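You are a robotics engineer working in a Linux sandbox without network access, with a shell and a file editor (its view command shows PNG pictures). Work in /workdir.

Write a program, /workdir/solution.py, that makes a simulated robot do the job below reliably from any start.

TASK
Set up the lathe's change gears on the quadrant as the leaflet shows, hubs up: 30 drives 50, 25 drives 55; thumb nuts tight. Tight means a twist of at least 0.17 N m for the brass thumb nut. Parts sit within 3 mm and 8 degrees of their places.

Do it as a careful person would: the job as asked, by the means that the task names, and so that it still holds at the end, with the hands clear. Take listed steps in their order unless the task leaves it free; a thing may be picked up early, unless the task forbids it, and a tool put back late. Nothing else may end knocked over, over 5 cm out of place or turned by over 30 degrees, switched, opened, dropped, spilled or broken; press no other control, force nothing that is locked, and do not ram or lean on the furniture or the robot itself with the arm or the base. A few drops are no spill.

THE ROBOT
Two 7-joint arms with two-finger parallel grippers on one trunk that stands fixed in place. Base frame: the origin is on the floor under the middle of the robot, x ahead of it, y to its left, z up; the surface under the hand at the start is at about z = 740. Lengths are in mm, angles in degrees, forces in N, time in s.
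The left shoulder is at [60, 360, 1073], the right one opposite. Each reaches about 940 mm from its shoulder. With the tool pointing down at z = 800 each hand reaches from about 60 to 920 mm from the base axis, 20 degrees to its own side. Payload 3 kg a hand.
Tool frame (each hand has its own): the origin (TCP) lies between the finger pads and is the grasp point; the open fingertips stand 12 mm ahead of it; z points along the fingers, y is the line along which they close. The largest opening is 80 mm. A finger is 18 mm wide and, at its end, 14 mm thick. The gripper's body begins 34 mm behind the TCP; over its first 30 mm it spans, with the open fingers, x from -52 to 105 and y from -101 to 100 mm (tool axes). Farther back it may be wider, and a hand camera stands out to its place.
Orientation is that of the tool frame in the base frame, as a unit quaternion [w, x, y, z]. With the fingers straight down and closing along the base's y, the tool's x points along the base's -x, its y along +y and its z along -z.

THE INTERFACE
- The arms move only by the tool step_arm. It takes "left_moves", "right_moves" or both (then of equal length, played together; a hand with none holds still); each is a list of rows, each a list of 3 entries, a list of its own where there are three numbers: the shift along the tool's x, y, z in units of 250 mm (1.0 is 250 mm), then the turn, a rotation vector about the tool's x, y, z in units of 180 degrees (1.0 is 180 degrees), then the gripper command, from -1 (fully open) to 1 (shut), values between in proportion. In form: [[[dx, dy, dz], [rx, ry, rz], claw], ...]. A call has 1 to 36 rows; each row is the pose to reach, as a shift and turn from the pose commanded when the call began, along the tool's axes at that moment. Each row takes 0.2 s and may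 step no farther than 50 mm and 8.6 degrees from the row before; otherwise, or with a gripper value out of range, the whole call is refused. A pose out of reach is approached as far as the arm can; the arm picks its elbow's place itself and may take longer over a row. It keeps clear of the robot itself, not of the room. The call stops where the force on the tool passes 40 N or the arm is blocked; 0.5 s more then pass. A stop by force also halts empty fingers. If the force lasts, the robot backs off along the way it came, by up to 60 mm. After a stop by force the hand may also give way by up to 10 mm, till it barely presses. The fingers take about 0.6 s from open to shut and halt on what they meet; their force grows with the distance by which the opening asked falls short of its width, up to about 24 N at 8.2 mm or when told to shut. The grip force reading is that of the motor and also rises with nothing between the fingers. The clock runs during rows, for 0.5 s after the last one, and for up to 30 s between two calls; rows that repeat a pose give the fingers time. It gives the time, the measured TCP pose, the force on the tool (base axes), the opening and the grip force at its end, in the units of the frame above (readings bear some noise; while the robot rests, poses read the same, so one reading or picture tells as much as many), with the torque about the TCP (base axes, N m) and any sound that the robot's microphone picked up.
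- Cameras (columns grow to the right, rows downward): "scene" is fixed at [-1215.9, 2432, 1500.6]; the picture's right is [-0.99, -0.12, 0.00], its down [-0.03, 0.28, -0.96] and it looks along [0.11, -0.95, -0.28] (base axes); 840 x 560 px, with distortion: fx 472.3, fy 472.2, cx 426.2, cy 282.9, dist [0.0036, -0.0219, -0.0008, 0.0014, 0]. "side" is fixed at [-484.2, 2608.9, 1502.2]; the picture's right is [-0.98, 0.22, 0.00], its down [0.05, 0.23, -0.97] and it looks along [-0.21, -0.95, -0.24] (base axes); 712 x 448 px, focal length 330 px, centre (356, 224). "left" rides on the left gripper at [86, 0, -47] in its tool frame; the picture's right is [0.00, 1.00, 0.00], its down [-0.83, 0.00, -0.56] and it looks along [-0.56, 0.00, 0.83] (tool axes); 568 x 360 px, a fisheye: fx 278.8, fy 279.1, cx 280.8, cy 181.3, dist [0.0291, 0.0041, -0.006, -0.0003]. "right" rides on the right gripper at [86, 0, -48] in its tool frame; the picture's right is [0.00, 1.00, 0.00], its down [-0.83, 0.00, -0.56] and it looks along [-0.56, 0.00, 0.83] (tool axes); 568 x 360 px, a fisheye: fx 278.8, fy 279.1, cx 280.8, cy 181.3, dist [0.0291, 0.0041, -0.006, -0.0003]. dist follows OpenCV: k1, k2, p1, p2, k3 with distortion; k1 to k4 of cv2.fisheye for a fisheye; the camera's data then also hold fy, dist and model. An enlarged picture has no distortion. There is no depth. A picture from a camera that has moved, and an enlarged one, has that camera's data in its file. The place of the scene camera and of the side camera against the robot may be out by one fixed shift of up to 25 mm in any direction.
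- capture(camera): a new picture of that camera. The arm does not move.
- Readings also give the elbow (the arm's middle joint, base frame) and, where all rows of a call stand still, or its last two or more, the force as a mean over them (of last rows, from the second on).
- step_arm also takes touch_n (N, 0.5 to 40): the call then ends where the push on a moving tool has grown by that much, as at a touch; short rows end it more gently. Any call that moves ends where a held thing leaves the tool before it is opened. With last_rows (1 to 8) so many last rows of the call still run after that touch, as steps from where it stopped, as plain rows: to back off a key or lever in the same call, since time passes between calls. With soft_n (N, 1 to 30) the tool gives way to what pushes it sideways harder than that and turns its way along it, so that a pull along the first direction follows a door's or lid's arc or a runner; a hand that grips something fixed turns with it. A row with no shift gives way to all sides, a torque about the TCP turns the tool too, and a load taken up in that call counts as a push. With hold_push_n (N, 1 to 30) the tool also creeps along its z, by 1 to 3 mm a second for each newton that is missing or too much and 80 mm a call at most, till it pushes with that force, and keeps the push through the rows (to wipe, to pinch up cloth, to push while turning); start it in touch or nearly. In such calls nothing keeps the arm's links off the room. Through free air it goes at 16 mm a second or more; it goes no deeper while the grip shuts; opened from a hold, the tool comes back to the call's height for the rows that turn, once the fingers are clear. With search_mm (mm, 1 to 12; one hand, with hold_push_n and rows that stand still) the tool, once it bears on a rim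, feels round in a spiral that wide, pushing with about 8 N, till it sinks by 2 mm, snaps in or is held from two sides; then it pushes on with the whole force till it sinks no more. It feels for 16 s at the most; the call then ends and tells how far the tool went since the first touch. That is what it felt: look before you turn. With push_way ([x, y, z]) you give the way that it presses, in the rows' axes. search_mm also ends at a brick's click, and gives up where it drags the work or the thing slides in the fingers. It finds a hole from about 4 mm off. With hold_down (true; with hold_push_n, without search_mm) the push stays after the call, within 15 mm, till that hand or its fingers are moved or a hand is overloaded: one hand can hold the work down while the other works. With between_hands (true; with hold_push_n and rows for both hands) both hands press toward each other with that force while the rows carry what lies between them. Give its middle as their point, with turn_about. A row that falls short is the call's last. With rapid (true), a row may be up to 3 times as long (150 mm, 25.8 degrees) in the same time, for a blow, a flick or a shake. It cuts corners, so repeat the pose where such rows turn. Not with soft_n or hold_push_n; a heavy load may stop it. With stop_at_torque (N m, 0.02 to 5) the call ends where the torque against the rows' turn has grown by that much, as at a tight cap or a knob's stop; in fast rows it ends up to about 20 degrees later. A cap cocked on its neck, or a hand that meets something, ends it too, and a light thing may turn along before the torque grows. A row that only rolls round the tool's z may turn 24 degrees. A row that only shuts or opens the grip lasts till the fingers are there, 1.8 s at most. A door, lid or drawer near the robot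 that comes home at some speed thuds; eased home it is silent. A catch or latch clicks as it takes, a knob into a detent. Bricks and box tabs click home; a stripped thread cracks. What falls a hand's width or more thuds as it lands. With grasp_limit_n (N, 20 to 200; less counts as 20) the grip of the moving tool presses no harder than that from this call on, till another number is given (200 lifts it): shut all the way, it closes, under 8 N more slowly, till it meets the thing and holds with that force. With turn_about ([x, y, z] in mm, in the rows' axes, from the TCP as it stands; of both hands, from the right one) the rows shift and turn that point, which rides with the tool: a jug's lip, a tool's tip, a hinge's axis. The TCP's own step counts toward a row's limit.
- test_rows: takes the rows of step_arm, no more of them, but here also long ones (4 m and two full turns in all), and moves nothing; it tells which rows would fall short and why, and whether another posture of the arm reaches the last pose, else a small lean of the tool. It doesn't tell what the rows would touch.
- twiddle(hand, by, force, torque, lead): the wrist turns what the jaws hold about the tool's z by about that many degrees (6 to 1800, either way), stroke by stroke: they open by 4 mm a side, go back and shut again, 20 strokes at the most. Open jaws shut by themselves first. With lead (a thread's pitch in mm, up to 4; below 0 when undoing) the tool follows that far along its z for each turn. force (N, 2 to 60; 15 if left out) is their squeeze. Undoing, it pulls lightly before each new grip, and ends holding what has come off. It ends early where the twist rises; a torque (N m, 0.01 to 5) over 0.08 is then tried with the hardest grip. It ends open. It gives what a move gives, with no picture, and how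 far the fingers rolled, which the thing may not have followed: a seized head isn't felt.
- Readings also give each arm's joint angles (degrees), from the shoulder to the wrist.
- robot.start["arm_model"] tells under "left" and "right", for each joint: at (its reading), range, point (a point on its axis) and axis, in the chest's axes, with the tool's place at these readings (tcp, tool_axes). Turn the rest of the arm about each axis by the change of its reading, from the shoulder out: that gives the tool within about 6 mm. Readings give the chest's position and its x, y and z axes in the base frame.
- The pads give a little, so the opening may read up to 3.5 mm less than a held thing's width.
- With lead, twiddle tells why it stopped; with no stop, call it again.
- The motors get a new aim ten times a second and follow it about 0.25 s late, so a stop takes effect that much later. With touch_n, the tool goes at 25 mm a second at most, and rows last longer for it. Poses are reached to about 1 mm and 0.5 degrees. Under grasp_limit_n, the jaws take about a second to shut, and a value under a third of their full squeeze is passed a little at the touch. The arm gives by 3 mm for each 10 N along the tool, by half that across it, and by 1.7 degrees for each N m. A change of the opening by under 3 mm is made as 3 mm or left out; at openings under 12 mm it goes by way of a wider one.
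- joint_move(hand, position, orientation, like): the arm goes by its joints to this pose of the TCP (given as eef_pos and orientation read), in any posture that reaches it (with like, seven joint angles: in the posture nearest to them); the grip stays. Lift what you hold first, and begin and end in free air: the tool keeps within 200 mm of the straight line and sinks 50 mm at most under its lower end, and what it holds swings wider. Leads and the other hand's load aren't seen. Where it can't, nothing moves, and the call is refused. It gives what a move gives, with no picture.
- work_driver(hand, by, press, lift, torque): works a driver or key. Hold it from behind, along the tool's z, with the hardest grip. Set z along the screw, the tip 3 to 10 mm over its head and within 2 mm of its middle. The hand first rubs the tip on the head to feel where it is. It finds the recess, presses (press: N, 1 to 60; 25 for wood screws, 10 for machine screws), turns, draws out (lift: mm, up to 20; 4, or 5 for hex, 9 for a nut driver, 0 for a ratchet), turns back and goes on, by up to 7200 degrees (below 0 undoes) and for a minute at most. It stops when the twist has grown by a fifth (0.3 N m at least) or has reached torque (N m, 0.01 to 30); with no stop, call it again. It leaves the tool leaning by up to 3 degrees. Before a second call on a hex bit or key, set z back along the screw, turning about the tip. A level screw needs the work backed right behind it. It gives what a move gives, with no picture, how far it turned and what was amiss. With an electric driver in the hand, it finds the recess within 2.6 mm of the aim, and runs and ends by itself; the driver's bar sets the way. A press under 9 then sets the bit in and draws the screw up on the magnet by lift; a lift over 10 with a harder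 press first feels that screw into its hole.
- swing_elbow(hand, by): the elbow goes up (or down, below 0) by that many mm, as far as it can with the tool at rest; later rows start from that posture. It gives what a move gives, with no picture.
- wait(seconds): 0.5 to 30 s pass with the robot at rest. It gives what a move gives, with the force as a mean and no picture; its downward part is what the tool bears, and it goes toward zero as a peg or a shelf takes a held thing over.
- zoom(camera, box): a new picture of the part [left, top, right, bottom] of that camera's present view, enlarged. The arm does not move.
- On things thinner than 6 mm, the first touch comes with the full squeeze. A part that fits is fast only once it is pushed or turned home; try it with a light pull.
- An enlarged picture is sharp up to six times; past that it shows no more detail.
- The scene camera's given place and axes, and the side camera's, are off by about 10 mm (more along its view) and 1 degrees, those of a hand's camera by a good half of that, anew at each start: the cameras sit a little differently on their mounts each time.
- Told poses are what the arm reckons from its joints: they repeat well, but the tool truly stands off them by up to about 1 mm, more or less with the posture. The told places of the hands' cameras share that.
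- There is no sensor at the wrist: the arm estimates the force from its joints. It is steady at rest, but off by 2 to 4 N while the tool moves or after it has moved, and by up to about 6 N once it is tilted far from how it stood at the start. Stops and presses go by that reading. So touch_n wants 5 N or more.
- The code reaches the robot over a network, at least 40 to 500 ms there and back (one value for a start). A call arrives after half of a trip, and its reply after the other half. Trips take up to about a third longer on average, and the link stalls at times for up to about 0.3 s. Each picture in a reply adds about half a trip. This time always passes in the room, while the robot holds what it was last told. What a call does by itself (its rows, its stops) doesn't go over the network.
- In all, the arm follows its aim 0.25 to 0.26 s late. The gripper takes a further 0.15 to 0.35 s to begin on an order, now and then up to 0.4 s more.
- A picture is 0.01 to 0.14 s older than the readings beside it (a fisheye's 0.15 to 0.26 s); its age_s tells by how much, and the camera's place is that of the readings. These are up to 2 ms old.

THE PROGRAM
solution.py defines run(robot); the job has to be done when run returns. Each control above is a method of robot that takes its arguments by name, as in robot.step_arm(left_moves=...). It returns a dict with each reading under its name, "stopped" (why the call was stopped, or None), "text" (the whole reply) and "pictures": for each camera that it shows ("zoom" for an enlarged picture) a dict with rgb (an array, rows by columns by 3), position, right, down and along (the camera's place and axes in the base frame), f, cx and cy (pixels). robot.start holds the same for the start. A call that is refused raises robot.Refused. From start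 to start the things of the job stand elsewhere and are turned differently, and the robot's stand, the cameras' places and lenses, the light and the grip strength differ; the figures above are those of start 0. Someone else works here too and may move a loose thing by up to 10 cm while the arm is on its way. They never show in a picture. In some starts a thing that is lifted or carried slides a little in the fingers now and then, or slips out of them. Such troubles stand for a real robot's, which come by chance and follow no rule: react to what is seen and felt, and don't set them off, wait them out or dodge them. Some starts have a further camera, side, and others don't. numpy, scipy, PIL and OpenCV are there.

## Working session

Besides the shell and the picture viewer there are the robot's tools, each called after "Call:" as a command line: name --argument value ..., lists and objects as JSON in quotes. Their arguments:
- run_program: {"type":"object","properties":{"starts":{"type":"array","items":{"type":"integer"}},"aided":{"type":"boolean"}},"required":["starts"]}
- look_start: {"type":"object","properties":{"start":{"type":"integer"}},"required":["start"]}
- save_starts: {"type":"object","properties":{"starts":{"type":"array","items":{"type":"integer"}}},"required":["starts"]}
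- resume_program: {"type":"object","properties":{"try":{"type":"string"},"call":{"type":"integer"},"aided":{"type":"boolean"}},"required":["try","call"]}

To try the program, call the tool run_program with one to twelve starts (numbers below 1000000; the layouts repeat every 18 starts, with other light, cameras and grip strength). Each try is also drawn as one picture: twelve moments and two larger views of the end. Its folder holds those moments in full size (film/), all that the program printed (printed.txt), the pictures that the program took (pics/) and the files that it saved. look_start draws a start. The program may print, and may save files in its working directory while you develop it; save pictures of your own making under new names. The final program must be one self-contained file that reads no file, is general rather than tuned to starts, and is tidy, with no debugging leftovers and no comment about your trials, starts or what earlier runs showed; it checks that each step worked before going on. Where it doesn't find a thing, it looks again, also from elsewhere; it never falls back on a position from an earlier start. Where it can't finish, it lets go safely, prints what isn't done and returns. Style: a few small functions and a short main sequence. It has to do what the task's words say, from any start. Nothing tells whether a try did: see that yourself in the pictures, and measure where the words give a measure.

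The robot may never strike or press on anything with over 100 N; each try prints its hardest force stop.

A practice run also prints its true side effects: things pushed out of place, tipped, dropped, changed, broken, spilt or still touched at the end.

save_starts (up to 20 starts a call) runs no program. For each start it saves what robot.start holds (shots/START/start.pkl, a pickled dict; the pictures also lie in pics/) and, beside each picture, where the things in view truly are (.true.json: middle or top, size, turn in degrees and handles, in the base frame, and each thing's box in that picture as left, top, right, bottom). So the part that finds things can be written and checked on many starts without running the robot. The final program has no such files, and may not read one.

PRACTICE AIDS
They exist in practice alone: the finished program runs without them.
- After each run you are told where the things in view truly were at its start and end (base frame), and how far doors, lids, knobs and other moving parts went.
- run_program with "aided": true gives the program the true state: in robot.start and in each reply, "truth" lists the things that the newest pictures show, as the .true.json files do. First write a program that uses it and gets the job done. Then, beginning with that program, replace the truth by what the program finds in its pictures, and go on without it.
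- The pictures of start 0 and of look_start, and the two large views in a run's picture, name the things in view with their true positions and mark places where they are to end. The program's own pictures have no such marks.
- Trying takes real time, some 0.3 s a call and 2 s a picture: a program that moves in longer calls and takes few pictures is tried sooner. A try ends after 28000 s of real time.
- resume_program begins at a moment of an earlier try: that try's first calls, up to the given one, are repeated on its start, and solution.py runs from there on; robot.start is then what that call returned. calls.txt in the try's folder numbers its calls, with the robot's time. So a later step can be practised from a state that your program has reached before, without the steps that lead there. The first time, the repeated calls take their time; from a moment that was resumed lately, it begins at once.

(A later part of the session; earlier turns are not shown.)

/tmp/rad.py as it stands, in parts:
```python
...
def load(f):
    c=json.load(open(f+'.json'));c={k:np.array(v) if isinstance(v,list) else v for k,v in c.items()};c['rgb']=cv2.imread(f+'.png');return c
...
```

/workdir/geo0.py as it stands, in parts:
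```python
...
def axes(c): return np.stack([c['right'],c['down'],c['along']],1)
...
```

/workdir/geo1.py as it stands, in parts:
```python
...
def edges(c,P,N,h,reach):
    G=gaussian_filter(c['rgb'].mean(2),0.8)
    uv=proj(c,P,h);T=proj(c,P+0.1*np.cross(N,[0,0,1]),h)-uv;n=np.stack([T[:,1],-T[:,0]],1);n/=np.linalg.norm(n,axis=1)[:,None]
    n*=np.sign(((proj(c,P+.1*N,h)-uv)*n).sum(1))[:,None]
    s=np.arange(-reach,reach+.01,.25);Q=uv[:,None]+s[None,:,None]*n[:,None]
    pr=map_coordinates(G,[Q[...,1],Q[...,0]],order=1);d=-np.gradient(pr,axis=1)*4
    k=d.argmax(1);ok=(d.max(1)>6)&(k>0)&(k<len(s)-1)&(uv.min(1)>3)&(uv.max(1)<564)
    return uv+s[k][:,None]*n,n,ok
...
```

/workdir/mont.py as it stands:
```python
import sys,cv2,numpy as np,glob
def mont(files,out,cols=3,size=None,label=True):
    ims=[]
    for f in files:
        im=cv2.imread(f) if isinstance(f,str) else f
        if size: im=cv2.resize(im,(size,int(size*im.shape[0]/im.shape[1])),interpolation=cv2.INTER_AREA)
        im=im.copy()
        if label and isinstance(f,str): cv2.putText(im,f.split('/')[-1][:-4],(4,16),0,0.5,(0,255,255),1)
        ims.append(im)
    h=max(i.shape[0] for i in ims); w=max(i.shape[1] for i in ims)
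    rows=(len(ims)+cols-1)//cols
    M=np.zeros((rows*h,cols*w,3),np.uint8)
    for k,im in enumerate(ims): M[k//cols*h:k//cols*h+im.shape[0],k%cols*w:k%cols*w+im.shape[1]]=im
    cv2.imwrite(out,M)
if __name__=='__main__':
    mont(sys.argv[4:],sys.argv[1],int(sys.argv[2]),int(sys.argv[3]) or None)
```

View /workdir/my/c.png

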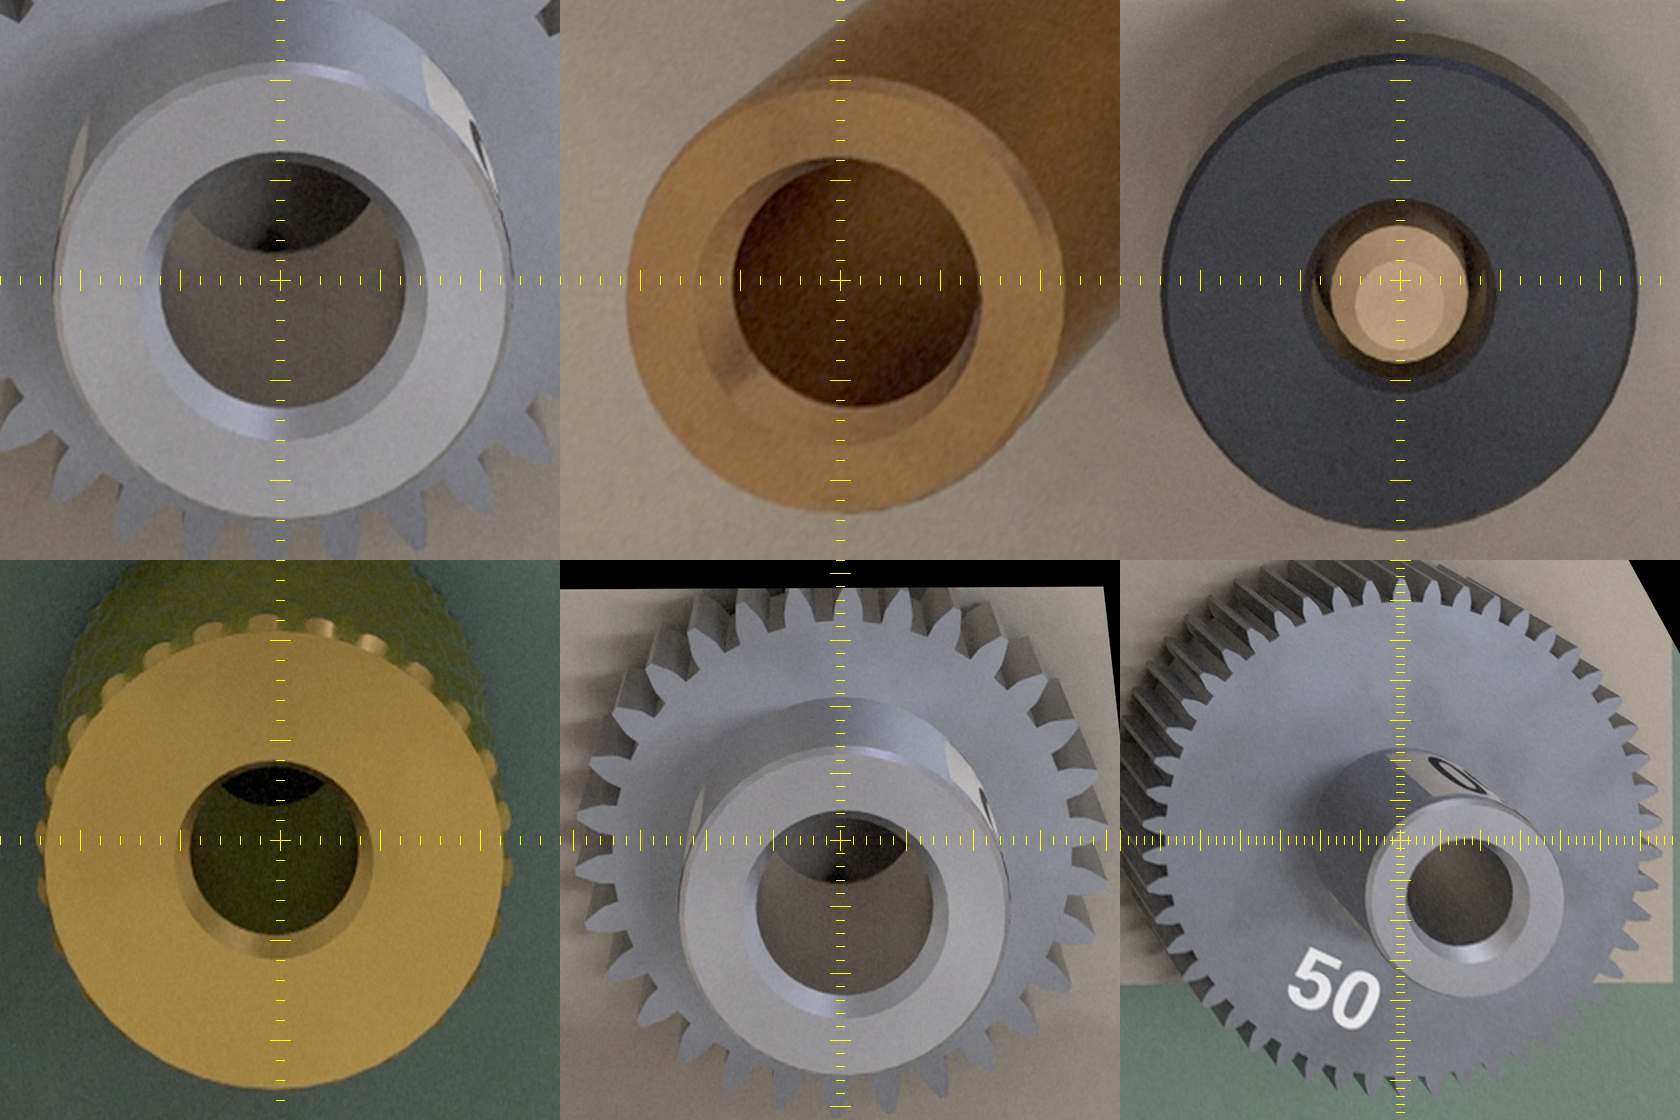

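```bash
cd /workdir
mkdir -p src; cat > src/a_head.py <<'E'
"""Sets up a lathe's change gears on the quadrant, in the order of the leaflet.

Lengths are in mm and angles in degrees, in the robot's base frame unless said otherwise.
"""
from dataclasses import dataclass, field, replace

import cv2
import numpy as np
from scipy.optimize import least_squares
from scipy.spatial.transform import Rotation

UP = np.array([0.0, 0.0, 1.0])
BENCH_Z = 740.0


@dataclass(frozen=True)
class Kind:
    """A ring-shaped part; for a gear, radius and wall describe its hub."""
    name: str
    radius: float
    bevel: float
    bore: float
    bore_bevel: float
    wall: float
    height: float
    teeth: int = 0

    @property
    def outer(self):
        return MODULE * (self.teeth / 2 + 1) if self.teeth else self.radius


MODULE = 1.25
GEARS = {n: Kind(f"{n} tooth gear", 11.5, 0.4, 6.2, 1.0, 9.0, 17.0, n) for n in (25, 30, 40, 50, 55)}
SPACER = Kind("spacer", 11.0, 0.4, 6.2, 1.0, 17.0, 17.0)
WASHER = Kind("washer", 12.0, 0.4, 4.3, 0.5, 4.0, 4.0)
NUT = Kind("thumb nut", 11.9, 0.5, 4.2, 0.7, 12.0, 12.0)
NUT_LEAD = 1.25
NUT_TORQUE = 0.25

# The quadrant, measured from the middle of its plate's face; x points away from the labels.
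STUDS = {"spindle": (-7.0, 45.45), "middle": (14.2, 0.0), "leadscrew": (-7.0, -45.45)}
PLATE = (55.0, 100.0)
LABELS = [(-44.7, 57.0), (-44.7, -57.0)]
LABEL = (5.5, 28.0)
PLATE_THICKNESS = 14.2
COLLAR_Z, COLLAR_RADIUS = 17.2, 9.75
STUD_Z, STUD_FACE = 67.4, 3.12
BOARD_THICKNESS = 9.0

STEPS = [(GEARS[30], "spindle"), (SPACER, "leadscrew"), (GEARS[50], "middle"),
         (SPACER, "spindle"), (GEARS[25], "middle"), (GEARS[55], "leadscrew")]
STEPS += [(kind, stud) for kind in (WASHER, NUT) for stud in STUDS]
MESHES_WITH = {GEARS[50]: (GEARS[30], "spindle"), GEARS[55]: (GEARS[25], "middle")}


class Setback(Exception):
    """A step went wrong and may be tried again."""


# ---------------------------------------------------------------- geometry

def unit(v):
    return v / np.linalg.norm(v, axis=-1, keepdims=True)


def turn(vector):
    return Rotation.from_rotvec(vector, degrees=True).as_matrix()


def angle_between(a, b):
    return np.degrees(np.arccos(np.clip(unit(a) @ unit(b), -1, 1)))


def across(axis):
    """Two unit vectors square to the axis; for an upright axis, the base's x and y."""
    first = unit(np.cross([0, 1, 0] if abs(axis[1]) < 0.9 else [1, 0, 0], axis))
    return first, np.cross(axis, first)


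def spokes(axis, count):
    first, second = across(axis)
    angles = np.arange(count)[:, None] * 2 * np.pi / count
    return np.cos(angles) * first + np.sin(angles) * second


def attitude(yaw, pitch=0.0):
    """Tool axes with the fingers down; a positive pitch raises the camera's side."""
    return turn([0, 0, yaw]) @ np.diag([-1.0, 1.0, -1.0]) @ turn([0, pitch, 0])


E
cat > src/b_vision.py <<'E'
# ---------------------------------------------------------------- pictures and edges

class Picture:
    """A picture that is read at points in space, whatever its lens."""

    def __init__(self, raw, origin, axes):
        self.image = raw["rgb"].astype(np.float32)
        self.origin, self.axes = origin, axes
        self.focal = np.array([raw["f"], raw.get("fy", raw["f"])])
        self.centre = np.array([raw["cx"], raw["cy"]])
        self.fisheye = raw["dist"] if raw.get("model") == "fisheye" else None

    def project(self, points):
        local = (points - self.origin) @ self.axes
        if self.fisheye is None:
            return self.centre + self.focal * local[..., :2] / np.maximum(local[..., 2:], 1e-3)
        side = np.linalg.norm(local[..., :2], axis=-1, keepdims=True) + 1e-9
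        theta = np.arctan2(side, local[..., 2:])
        bent = theta * (1 + sum(k * theta ** (2 * i + 2) for i, k in enumerate(self.fisheye)))
        return self.centre + self.focal * local[..., :2] * bent / side

    def shows(self, points):
        pixels = self.project(points)
        inside = np.all((pixels > 2) & (pixels < np.array(self.image.shape[1::-1]) - 3), axis=-1)
        if self.fisheye is not None:
            inside &= unit(points - self.origin) @ self.axes[:, 2] > 0.53
        return inside

    def grain(self, point):
        """The size of a pixel at that point."""
        local = (point - self.origin) @ self.axes
        return (local[2] if self.fisheye is None else np.linalg.norm(local)) / self.focal[0]

    def colours(self, grid, blur=0.7):
        pixels = self.project(grid).astype(np.float32)
        image = cv2.GaussianBlur(self.image, (0, 0), blur)
        return cv2.remap(image, pixels[..., 0], pixels[..., 1], cv2.INTER_CUBIC,
                         borderMode=cv2.BORDER_REPLICATE).clip(0, 255)


def sweep(picture, centre, outlines, reach, cell):
    """Slides outlines (points, tangents) across the line of sight; yields each one's best score and shift."""
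    sight = unit(centre - picture.origin)
    plane = np.array(across(sight))
    depth = np.linalg.norm(centre - picture.origin)

    def flat(points):
        rays = points - picture.origin
        return (rays * depth / (rays @ sight)[:, None]) @ plane.T

    size = int(max(np.abs(flat(points)).max() for points, _ in outlines) / cell) + 2
    margin = int(reach / cell)
    steps = np.arange(-size - margin, size + margin + 1) * cell
    grid = centre + steps[None, :, None] * plane[0] + steps[:, None, None] * plane[1]
    patch = np.sqrt(picture.colours(grid, max(0.7, 0.6 * cell / picture.grain(centre))) + 10)
    dx, dy = cv2.Sobel(patch, -1, 1, 0), cv2.Sobel(patch, -1, 0, 1)
    xx, yy, xy = (dx * dx).sum(-1), (dy * dy).sum(-1), (dx * dy).sum(-1)
    shown = picture.shows(grid)
    weight = shown / (xx + yy + 4 * np.median(xx + yy) + 0.3)
    edge_field = cv2.GaussianBlur(np.dstack([(yy - xx) * weight, -2 * xy * weight]).astype(np.float32), (0, 0), 0.8)
    for points, tangents in outlines:
        at = flat(points)
        way = unit(flat(points + 0.01 * tangents) - at)
        cells = np.rint(at / cell).astype(int) + size
        template = np.zeros((2 * size + 1, 2 * size + 1, 2), np.float32)
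        np.add.at(template, (cells[:, 1], cells[:, 0]),
                  np.stack([way[:, 0] ** 2 - way[:, 1] ** 2, 2 * way[:, 0] * way[:, 1]], -1))
        _, score, _, best = cv2.minMaxLoc(cv2.matchTemplate(edge_field, template, cv2.TM_CCORR))
        yield score / len(points), (np.array(best) - margin) * cell @ plane


def find_edges(picture, points, tangents, reach):
    """The edge beside each outline point, as the normal of its plane through the camera, and whether there is one."""
    grain = picture.grain(points.mean(0))
    normals = unit(np.cross(points - picture.origin, tangents))
    count = int(max(reach / grain, 1.5) * 3) + 1
    offsets = np.arange(-count, count + 1) * grain / 3
    line = points[:, None] + offsets[None, :, None] * normals[:, None]
    strip = np.concatenate([line + k * grain * tangents[:, None] for k in (-2, -1, 0, 1, 2)])
    profile = np.sqrt(picture.colours(strip) + 10).reshape(5, *line.shape).mean(0)
    slope = np.linalg.norm(np.gradient(profile, axis=1), axis=-1) * 3
    inner = slope[:, 1:-1]
    peaks = np.where((inner >= slope[:, :-2]) & (inner > slope[:, 2:]), inner, 0)
    best = (np.sqrt(peaks) * np.exp(-(offsets[1:-1] / offsets[-1]) ** 2)).argmax(1)
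    rows = np.arange(len(points))
    found = (peaks[rows, best] > 0.12) & picture.shows(points)
    return unit(np.cross(line[rows, best + 1] - picture.origin, tangents)), found


def fit_outline(picture, outline, slack, reaches):
    """Finds the parameters of outline(parameters) that lay it on the picture's edges.

    They start at zero and are held loosely to within their slack. Also gives the share
    of the outline that lies on edges, and the planes of those edges.
    """
    values = np.zeros(len(slack))
    grain = picture.grain(outline(values)[0].mean(0))
    for reach in reaches:
        normals, found = find_edges(picture, *outline(values), reach)
        scale = max(reach / 4, grain / 2)

        def misfit(trial):
            gaps = ((outline(trial)[0] - picture.origin) * normals).sum(1)[found] / scale
            return np.r_[np.sign(gaps) * np.sqrt(np.log1p(gaps ** 2)), trial / slack]

        values = least_squares(misfit, values, x_scale=slack, max_nfev=12).x
    gaps = ((outline(values)[0] - picture.origin) * normals).sum(1)
    return values, np.mean(found & (np.abs(gaps) < max(0.12, 0.8 * grain))), normals * found[:, None]


# ---------------------------------------------------------------- the quadrant

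@dataclass
class Quadrant:
    centre: np.ndarray
    yaw: float

    def place(self, local):
        return self.centre + np.asarray(local, float) @ turn([0, 0, self.yaw]).T

    def stud(self, name, height=STUD_Z):
        return self.place([*STUDS[name], height])

    def moved(self, change):
        return Quadrant(self.centre + change[:3], self.yaw + change[3])

    def outline(self, bare):
        """The labels' borders and the studs' ends; the collars too while the studs are bare."""
        points, tangents = [], []
        for middle in LABELS:
            for along, count in ((0, 6), (1, 20)):
                for side in (-1, 1):
                    edge = np.full((count, 2), float(side))
                    edge[:, along] = np.linspace(-0.85, 0.85, count)
                    points.append(np.c_[middle + edge * LABEL, np.zeros(count)])
                    tangents.append(np.tile(np.eye(3)[along], (count, 1)))
        rings = [(STUD_FACE, STUD_Z, 12), (COLLAR_RADIUS, COLLAR_Z, 24)] if bare else []
        for radius, height, count in rings:
            for stud in STUDS.values():
                points.append([*stud, height] + radius * spokes(UP, count))
                tangents.append(np.cross(UP, spokes(UP, count)))
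        return self.place(np.vstack(points)), np.vstack(tangents) @ turn([0, 0, self.yaw]).T


def fit_quadrant(picture, guess, reach, yaws=(0,), bare=True):
    """The quadrant near the guess, the share of its outline that was seen, and the edges' planes."""
    sight = unit(guess.centre - picture.origin)
    depths = np.arange(-reach // 10, reach // 10 + 1) * 5 if reach > 10 and len(yaws) == 1 else (0,)
    trials = [guess.moved(np.r_[depth * sight, yaw]) for yaw in yaws for depth in depths]
    scores = sweep(picture, guess.centre, [q.outline(bare) for q in trials], reach, 1.0)
    (_, shift), best = max(zip(scores, trials), key=lambda pair: pair[0][0])
    start = best.moved(np.r_[shift, 0])

    def outline(change):
        points, tangents = start.moved(change[:4]).outline(bare)
        return start.centre + (points - start.centre) @ turn([*change[4:], 0]).T, tangents

    change, share, normals = fit_outline(picture, outline, np.array([5, 5, 8, 2, 1, 1]), (2.5, 2, 1.5, 1, 0.7, 0.5))
    return start.moved(change[:4]), share, normals


def ground_grid(centre, half, height, cell):
    x, y = (np.arange(-h, h + cell / 2, cell) + c for c, h in zip(centre, half))
    return np.stack([*np.meshgrid(x, y, indexing="ij"), np.full((len(x), len(y)), height)], -1)


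def blue_spots(picture, count=3):
    """The bluest places on the bench: where the quadrant's painted arm may be."""
    grid = ground_grid((650, 0), (350, 600), BENCH_Z + 35, 3)
    red, green, blue = np.log(picture.colours(grid, 1.0) + 10).transpose(2, 0, 1)
    shown = picture.shows(grid)
    tint = blue - 0.6 * green - 0.4 * red
    tint = cv2.GaussianBlur(np.where(shown, tint - np.median(tint[shown]), 0), (0, 0), 4)
    tint -= cv2.GaussianBlur(tint, (0, 0), 20)
    for _ in range(count):
        spot = grid[np.unravel_index(tint.argmax(), tint.shape)]
        yield spot
        tint[np.linalg.norm(grid - spot, axis=-1) < 90] = -1


E
cat > src/c_hand.py <<'E'
# ---------------------------------------------------------------- the hands

TIP = 12.4
CAMERA = np.array([86.0, 0.0, -47.3])


class Hand:
    """One arm with its gripper and camera, and the quadrant as this arm reckons it."""

    def __init__(self, robot, name):
        self.robot, self.name = robot, name
        self.side = 1 if name == "left" else -1
        self.shoulder = np.add(robot.start["chest position"], robot.start["arm_model"][name]["point"][0])
        self.read(robot.start)
        self.opening = self.width
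        self.lens = robot.start["pictures"][name]
        self.camera_axes = self.axes.T @ self.told_axes(self.lens)
        self.camera_place = CAMERA @ self.camera_axes
        self.camera_turn = np.eye(3)
        self.quadrant = None

    @staticmethod
    def told_axes(raw):
        return np.stack([raw["right"], raw["down"], raw["along"]], 1)

    def read(self, reply):
        w, x, y, z = reply[self.name + "_orientation"]
        self.axes = Rotation.from_quat([x, y, z, w]).as_matrix()
        self.position = np.array(reply[self.name + "_eef_pos"])
        self.force = np.array(reply[self.name + "_ft_force"])
        self.width = reply[self.name + "_gripper_width"]
        self.yaw = np.degrees(np.arctan2(-self.axes[0, 1], self.axes[1, 1]))
        self.pitch = np.degrees(np.arctan2(self.axes[2, 0], -self.axes[2, 2]))
        return reply

    def play(self, poses, **options):
        """Runs through the poses and tells whether it was stopped on the way."""
        rows = [[list((position - self.position) @ self.axes / 250),
                 list(Rotation.from_matrix(self.axes.T @ axes).as_rotvec() / np.pi),
                 1 - self.opening / 40] for position, axes in poses]
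        stopped = self.read(self.robot.step_arm(**{self.name + "_moves": rows}, **options))["stopped"]
        if stopped and "left the tool" in stopped:
            raise Setback("the part slipped out of the fingers")
        return bool(stopped)

    def move(self, position, yaw=None, pitch=None, speed=200):
        """Goes smoothly through free air."""
        start = np.r_[self.position, self.yaw, self.pitch]
        goal = np.r_[position, self.yaw if yaw is None else yaw, self.pitch if pitch is None else pitch]
        way = goal - start
        count = int(1.5 * max(np.linalg.norm(way[:3]) / (0.2 * speed), np.linalg.norm(way[3:]) / 8)) + 1
        if count > 34:
            self.move((start + way / 2)[:3], *(start + way / 2)[3:], speed)
            return self.move(goal[:3], *goal[3:], speed)
        times = np.r_[np.arange(1, count + 1) / count, 1]
        path = start + (times ** 2 * (3 - 2 * times))[:, None] * way
        if self.play([(pose[:3], attitude(*pose[3:])) for pose in path]):
            raise Setback(f"the {self.name} hand met something on its way")
        if np.linalg.norm(self.position - goal[:3]) > 6:
            raise Setback(f"the {self.name} hand fell short of its aim")

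    def reaches(self, position, yaw=0.0, pitch=0.0, spare=8.0):
        """Whether the wrist is within the arm's length, and its roll within its range."""
        tool = attitude(yaw, pitch)[:, 2]
        flange = position - 207 * tool - self.shoulder
        wrist = flange - 88 * unit(flange - (flange @ tool) * tool)
        roll = self.side * (yaw - np.degrees(np.arctan2(flange[1], flange[0])))
        return 300 < np.linalg.norm(wrist) < 719 - spare and -180 < roll < 95

    def picture(self, raw):
        told = self.told_axes(raw)
        return Picture(raw, self.position + told @ self.camera_place, told @ self.camera_turn)

    def look(self):
        return self.picture(self.robot.capture(camera=self.name)["pictures"][self.name])

    def expected_view(self):
        """The camera as it stands now, without taking a picture."""
        told = self.axes @ self.camera_axes
        return Picture(self.lens, self.position + told @ self.camera_place, told @ self.camera_turn)

    def zoom(self, point, radius):
        """An enlarged picture of the ball of that radius about the point."""
        view = self.expected_view()
        size = np.array(view.image.shape[1::-1])
        rim = view.project(point + radius * spokes(unit(point - view.origin), 12))
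        low, high = rim.min(0), rim.max(0)
        grow = np.maximum(0, 45 - (high - low) / 2)
        low, high = np.clip(low - grow, 0, size - 30), np.clip(high + grow, 30, size)
        box = [int(v) for v in (*low, *high)]
        return self.picture(self.robot.zoom(camera=self.name, box=box)["pictures"]["zoom"])

    def aim_camera(self, point, distance, yaw=0.0, pitch=0.0, slant=30.0):
        """The tool's position from which the camera sees the point at that slant from straight down."""
        ray = turn([0, 0, yaw]) @ turn([0, -slant, 0]) @ -UP
        return point - distance * ray - attitude(yaw, pitch) @ CAMERA


def locate_quadrant(hand):
    """Looks over the bench, from more places if need be, till the quadrant is seen."""
    for place in [(520, 150, 1030), (600, 280, 1000), (560, 0, 1000), (400, 200, 1000)]:
        hand.move(np.array(place) * [1, hand.side, 1], 0, 0)
        for spot in blue_spots(hand.look()):
            guess = Quadrant(spot - 12 * UP, 0.0)
            picture = hand.zoom(guess.centre, 140)
            guess, _, _ = fit_quadrant(picture, guess, 40, range(-180, 180, 3))
            guess, share, _ = fit_quadrant(picture, guess, 20)
            if share > 0.55:
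                return guess
    raise Setback("the quadrant is not to be seen")


def calibrate(hand, guess):
    """Finds the camera's true mount and the quadrant's place from views of it all round."""
    toward = np.degrees(np.arctan2(*(guess.centre - hand.shoulder)[1::-1]))
    views = []
    for swing, pitch, slant in [(0, 0, 25), (-55, 0, 25), (-25, -22, 45), (20, 18, 12), (55, 0, 25), (0, -10, 35)]:
        yaw = toward + swing
        place = hand.aim_camera(guess.centre, 215, yaw, pitch, slant)
        while not hand.reaches(place, yaw, pitch, 20):
            place -= 5 * unit((place - hand.shoulder) * [1, 1, 0])
        hand.move(place, yaw, pitch)
        picture = hand.zoom(guess.centre + 10 * UP, 105)
        seen, share, normals = fit_quadrant(picture, guess, 30)
        if share > 0.5:
            views.append((hand.position, picture.axes @ hand.camera_turn.T, normals @ picture.axes, seen))
    if len(views) < 4:
        raise Setback(f"the {hand.name} camera saw too little of the quadrant")

    def misfit(values):
        points = guess.moved(values[6:]).outline(True)[0]
        gaps = [((points - tool - told @ values[:3]) @ told @ turn(values[3:6]) * normals).sum(1)
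                for tool, told, normals, _ in views]
        return np.concatenate(gaps)

    values = least_squares(misfit, np.r_[hand.camera_place, np.zeros(7)]).x
    values = least_squares(misfit, values, loss="cauchy", f_scale=0.2).x
    hand.camera_place, hand.camera_turn = values[:3], turn(values[3:6])
    hand.quadrant = guess.moved(values[6:])
    return views, misfit(values)


E
cat > build.sh <<'E'
#!/bin/bash
cd /workdir; cat src/*.py > core.py; cat core.py $1 > solution.py; python3 -c "import ast;ast.parse(open('solution.py').read())"
E
chmod +x build.sh; ./build.sh
cat > /tmp/t.py <<'E'
import sys,pickle,json,glob,time
sys.path.insert(0,'/workdir')
from core import *
np.set_printoptions(suppress=True,precision=1,linewidth=200)
for s in range(18):
    d=pickle.load(open(f'shots/{s}/start.pkl','rb'))
    tr=[t for f in glob.glob(f'shots/{s}/pics/*.true.json') for t in json.load(open(f))['things'] if t['name']=='gear quadrant'][0]['centre']
    out=[]
    for h in('left','right'):
        class R: start=d
        H=Hand(R,h);p=H.picture(d['pictures'][h]);t=time.time()
        sp=list(blue_spots(p)); g=Quadrant(sp[0]-12*UP,0.)
        g,sh,_=fit_quadrant(p,g,40,range(-180,180,3));g,sh,_=fit_quadrant(p,g,20)
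        out.append(f'{(sp[0]-tr)[:2]} {g.centre-[*tr[:2],763.2]} {g.yaw:.1f} {sh:.2f} {time.time()-t:.1f}s')
    print(s,*out,sep=' | ')
E
python3 /tmp/t.py
```

```text
0 | [-80. 545.] [-113.8  558.7   -8. ] -89.4 0.58 2.3s | [-11.  11.] [-8.3 -6.   6.1] -1.8 0.78 2.3s
1 | [-63. 545.] [ -8.8 514.2  13.8] -90.0 0.67 2.1s | [-15.   8.] [-2.1 -4.4 -2.8] 0.7 0.86 2.3s
2 | [-2.  8.] [6.8 1.8 0.5] 1.6 0.87 2.2s | [-11.   5.] [ 2.2 -4.6 -5.8] -0.1 0.92 2.0s
3 | [-78. 545.] [-113.9  558.5  -18.2] -90.8 0.51 2.1s | [-3. 17.] [-5.4 -4.8 11.3] -0.2 0.86 1.9s
4 | [-15.   3.] [ 1.9 -7.7 -7.4] -0.3 0.92 2.3s | [ 0. 24.] [10.1  7.5 -2.5] -0.7 0.81 2.3s
5 | [-11. -25.] [-8.1 -4.   4.6] 1.6 0.85 2.4s | [-8. 20.] [-3.2 -1.3  5.2] 0.2 0.74 2.3s
6 | [-57. 545.] [-47.  530.2 -22.8] 124.7 0.57 2.5s | [-18.  17.] [-2.   6.5 -4.7] 0.2 0.69 2.4s
7 | [-78. 545.] [-114.1  538.     2. ] -89.7 0.61 2.3s | [-9. 17.] [-3.9  1.  -8.6] 0.6 0.97 2.3s
8 | [-69. 545.] [-101.9  538.1   -3.6] -90.2 0.69 2.3s | [-9. 32.] [-3.3  7.9  3. ] 0.2 0.79 2.3s
9 | [ -6. -22.] [ 4.6 -7.  -5.3] -0.3 0.93 1.8s | [-9.  8.] [ 0.4 -5.5 -5.7] -0.9 0.84 1.9s
10 | [-68. 545.] [-107.3  540.2   -4.7] -90.8 0.60 2.1s | [-17.  17.] [-3.9  6.9 -6. ] 0.2 0.94 2.0s
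11 | [-72. 545.] [-107.   557.2  -13.9] -89.1 0.57 2.0s | [-15.   8.] [-4.2 -0.4 -6. ] 0.5 0.89 2.4s
12 | [ -3. -27.] [-0.7 -3.5 -1.6] 0.0 0.89 2.4s | [-6. 15.] [ 2.5 -0.3  1.3] -1.0 0.80 2.4s
13 | [-75. 545.] [-40.7 525.3   8.4] -91.1 0.68 2.0s | [-15.   8.] [-6.  -3.5  0.7] -0.8 0.68 2.4s
14 | [-12.  11.] [ 0.9 -1.5 -4.5] -0.5 0.85 2.2s | [-9. 26.] [-4.3  6.7  5.8] -1.0 0.80 2.4s
15 | [ -9. -16.] [ 2.7 -2.5 -6.5] 0.3 0.91 2.2s | [-6. 29.] [-3.3  6.8  5.2] 0.3 0.82 2.1s
16 | [-8.  7.] [1.3 2.2 2.2] -0.3 0.87 2.0s | [-5. 19.] [-4.4  0.4  9.7] 0.7 0.83 2.2s
17 | [-63. 545.] [-26.6 534.9  -4.1] -88.4 0.65 2.2s | [-9. 23.] [-4.1 -0.5  0.2] 0.6 0.95 2.2s
```

```bash
cd /workdir && ls && cat build.sh && wc -l src/*.py
```

```text
build.sh
core.py
explore_base.py
geo0.py
geo1.py
mont.py
my
pics
runs
shots
solution.py
src
start0
#!/bin/bash
cd /workdir; cat src/*.py > core.py; cat core.py $1 > solution.py; python3 -c "import ast;ast.parse(open('solution.py').read())"
   91 src/a_head.py
  180 src/b_vision.py
  142 src/c_hand.py
  413 total
```

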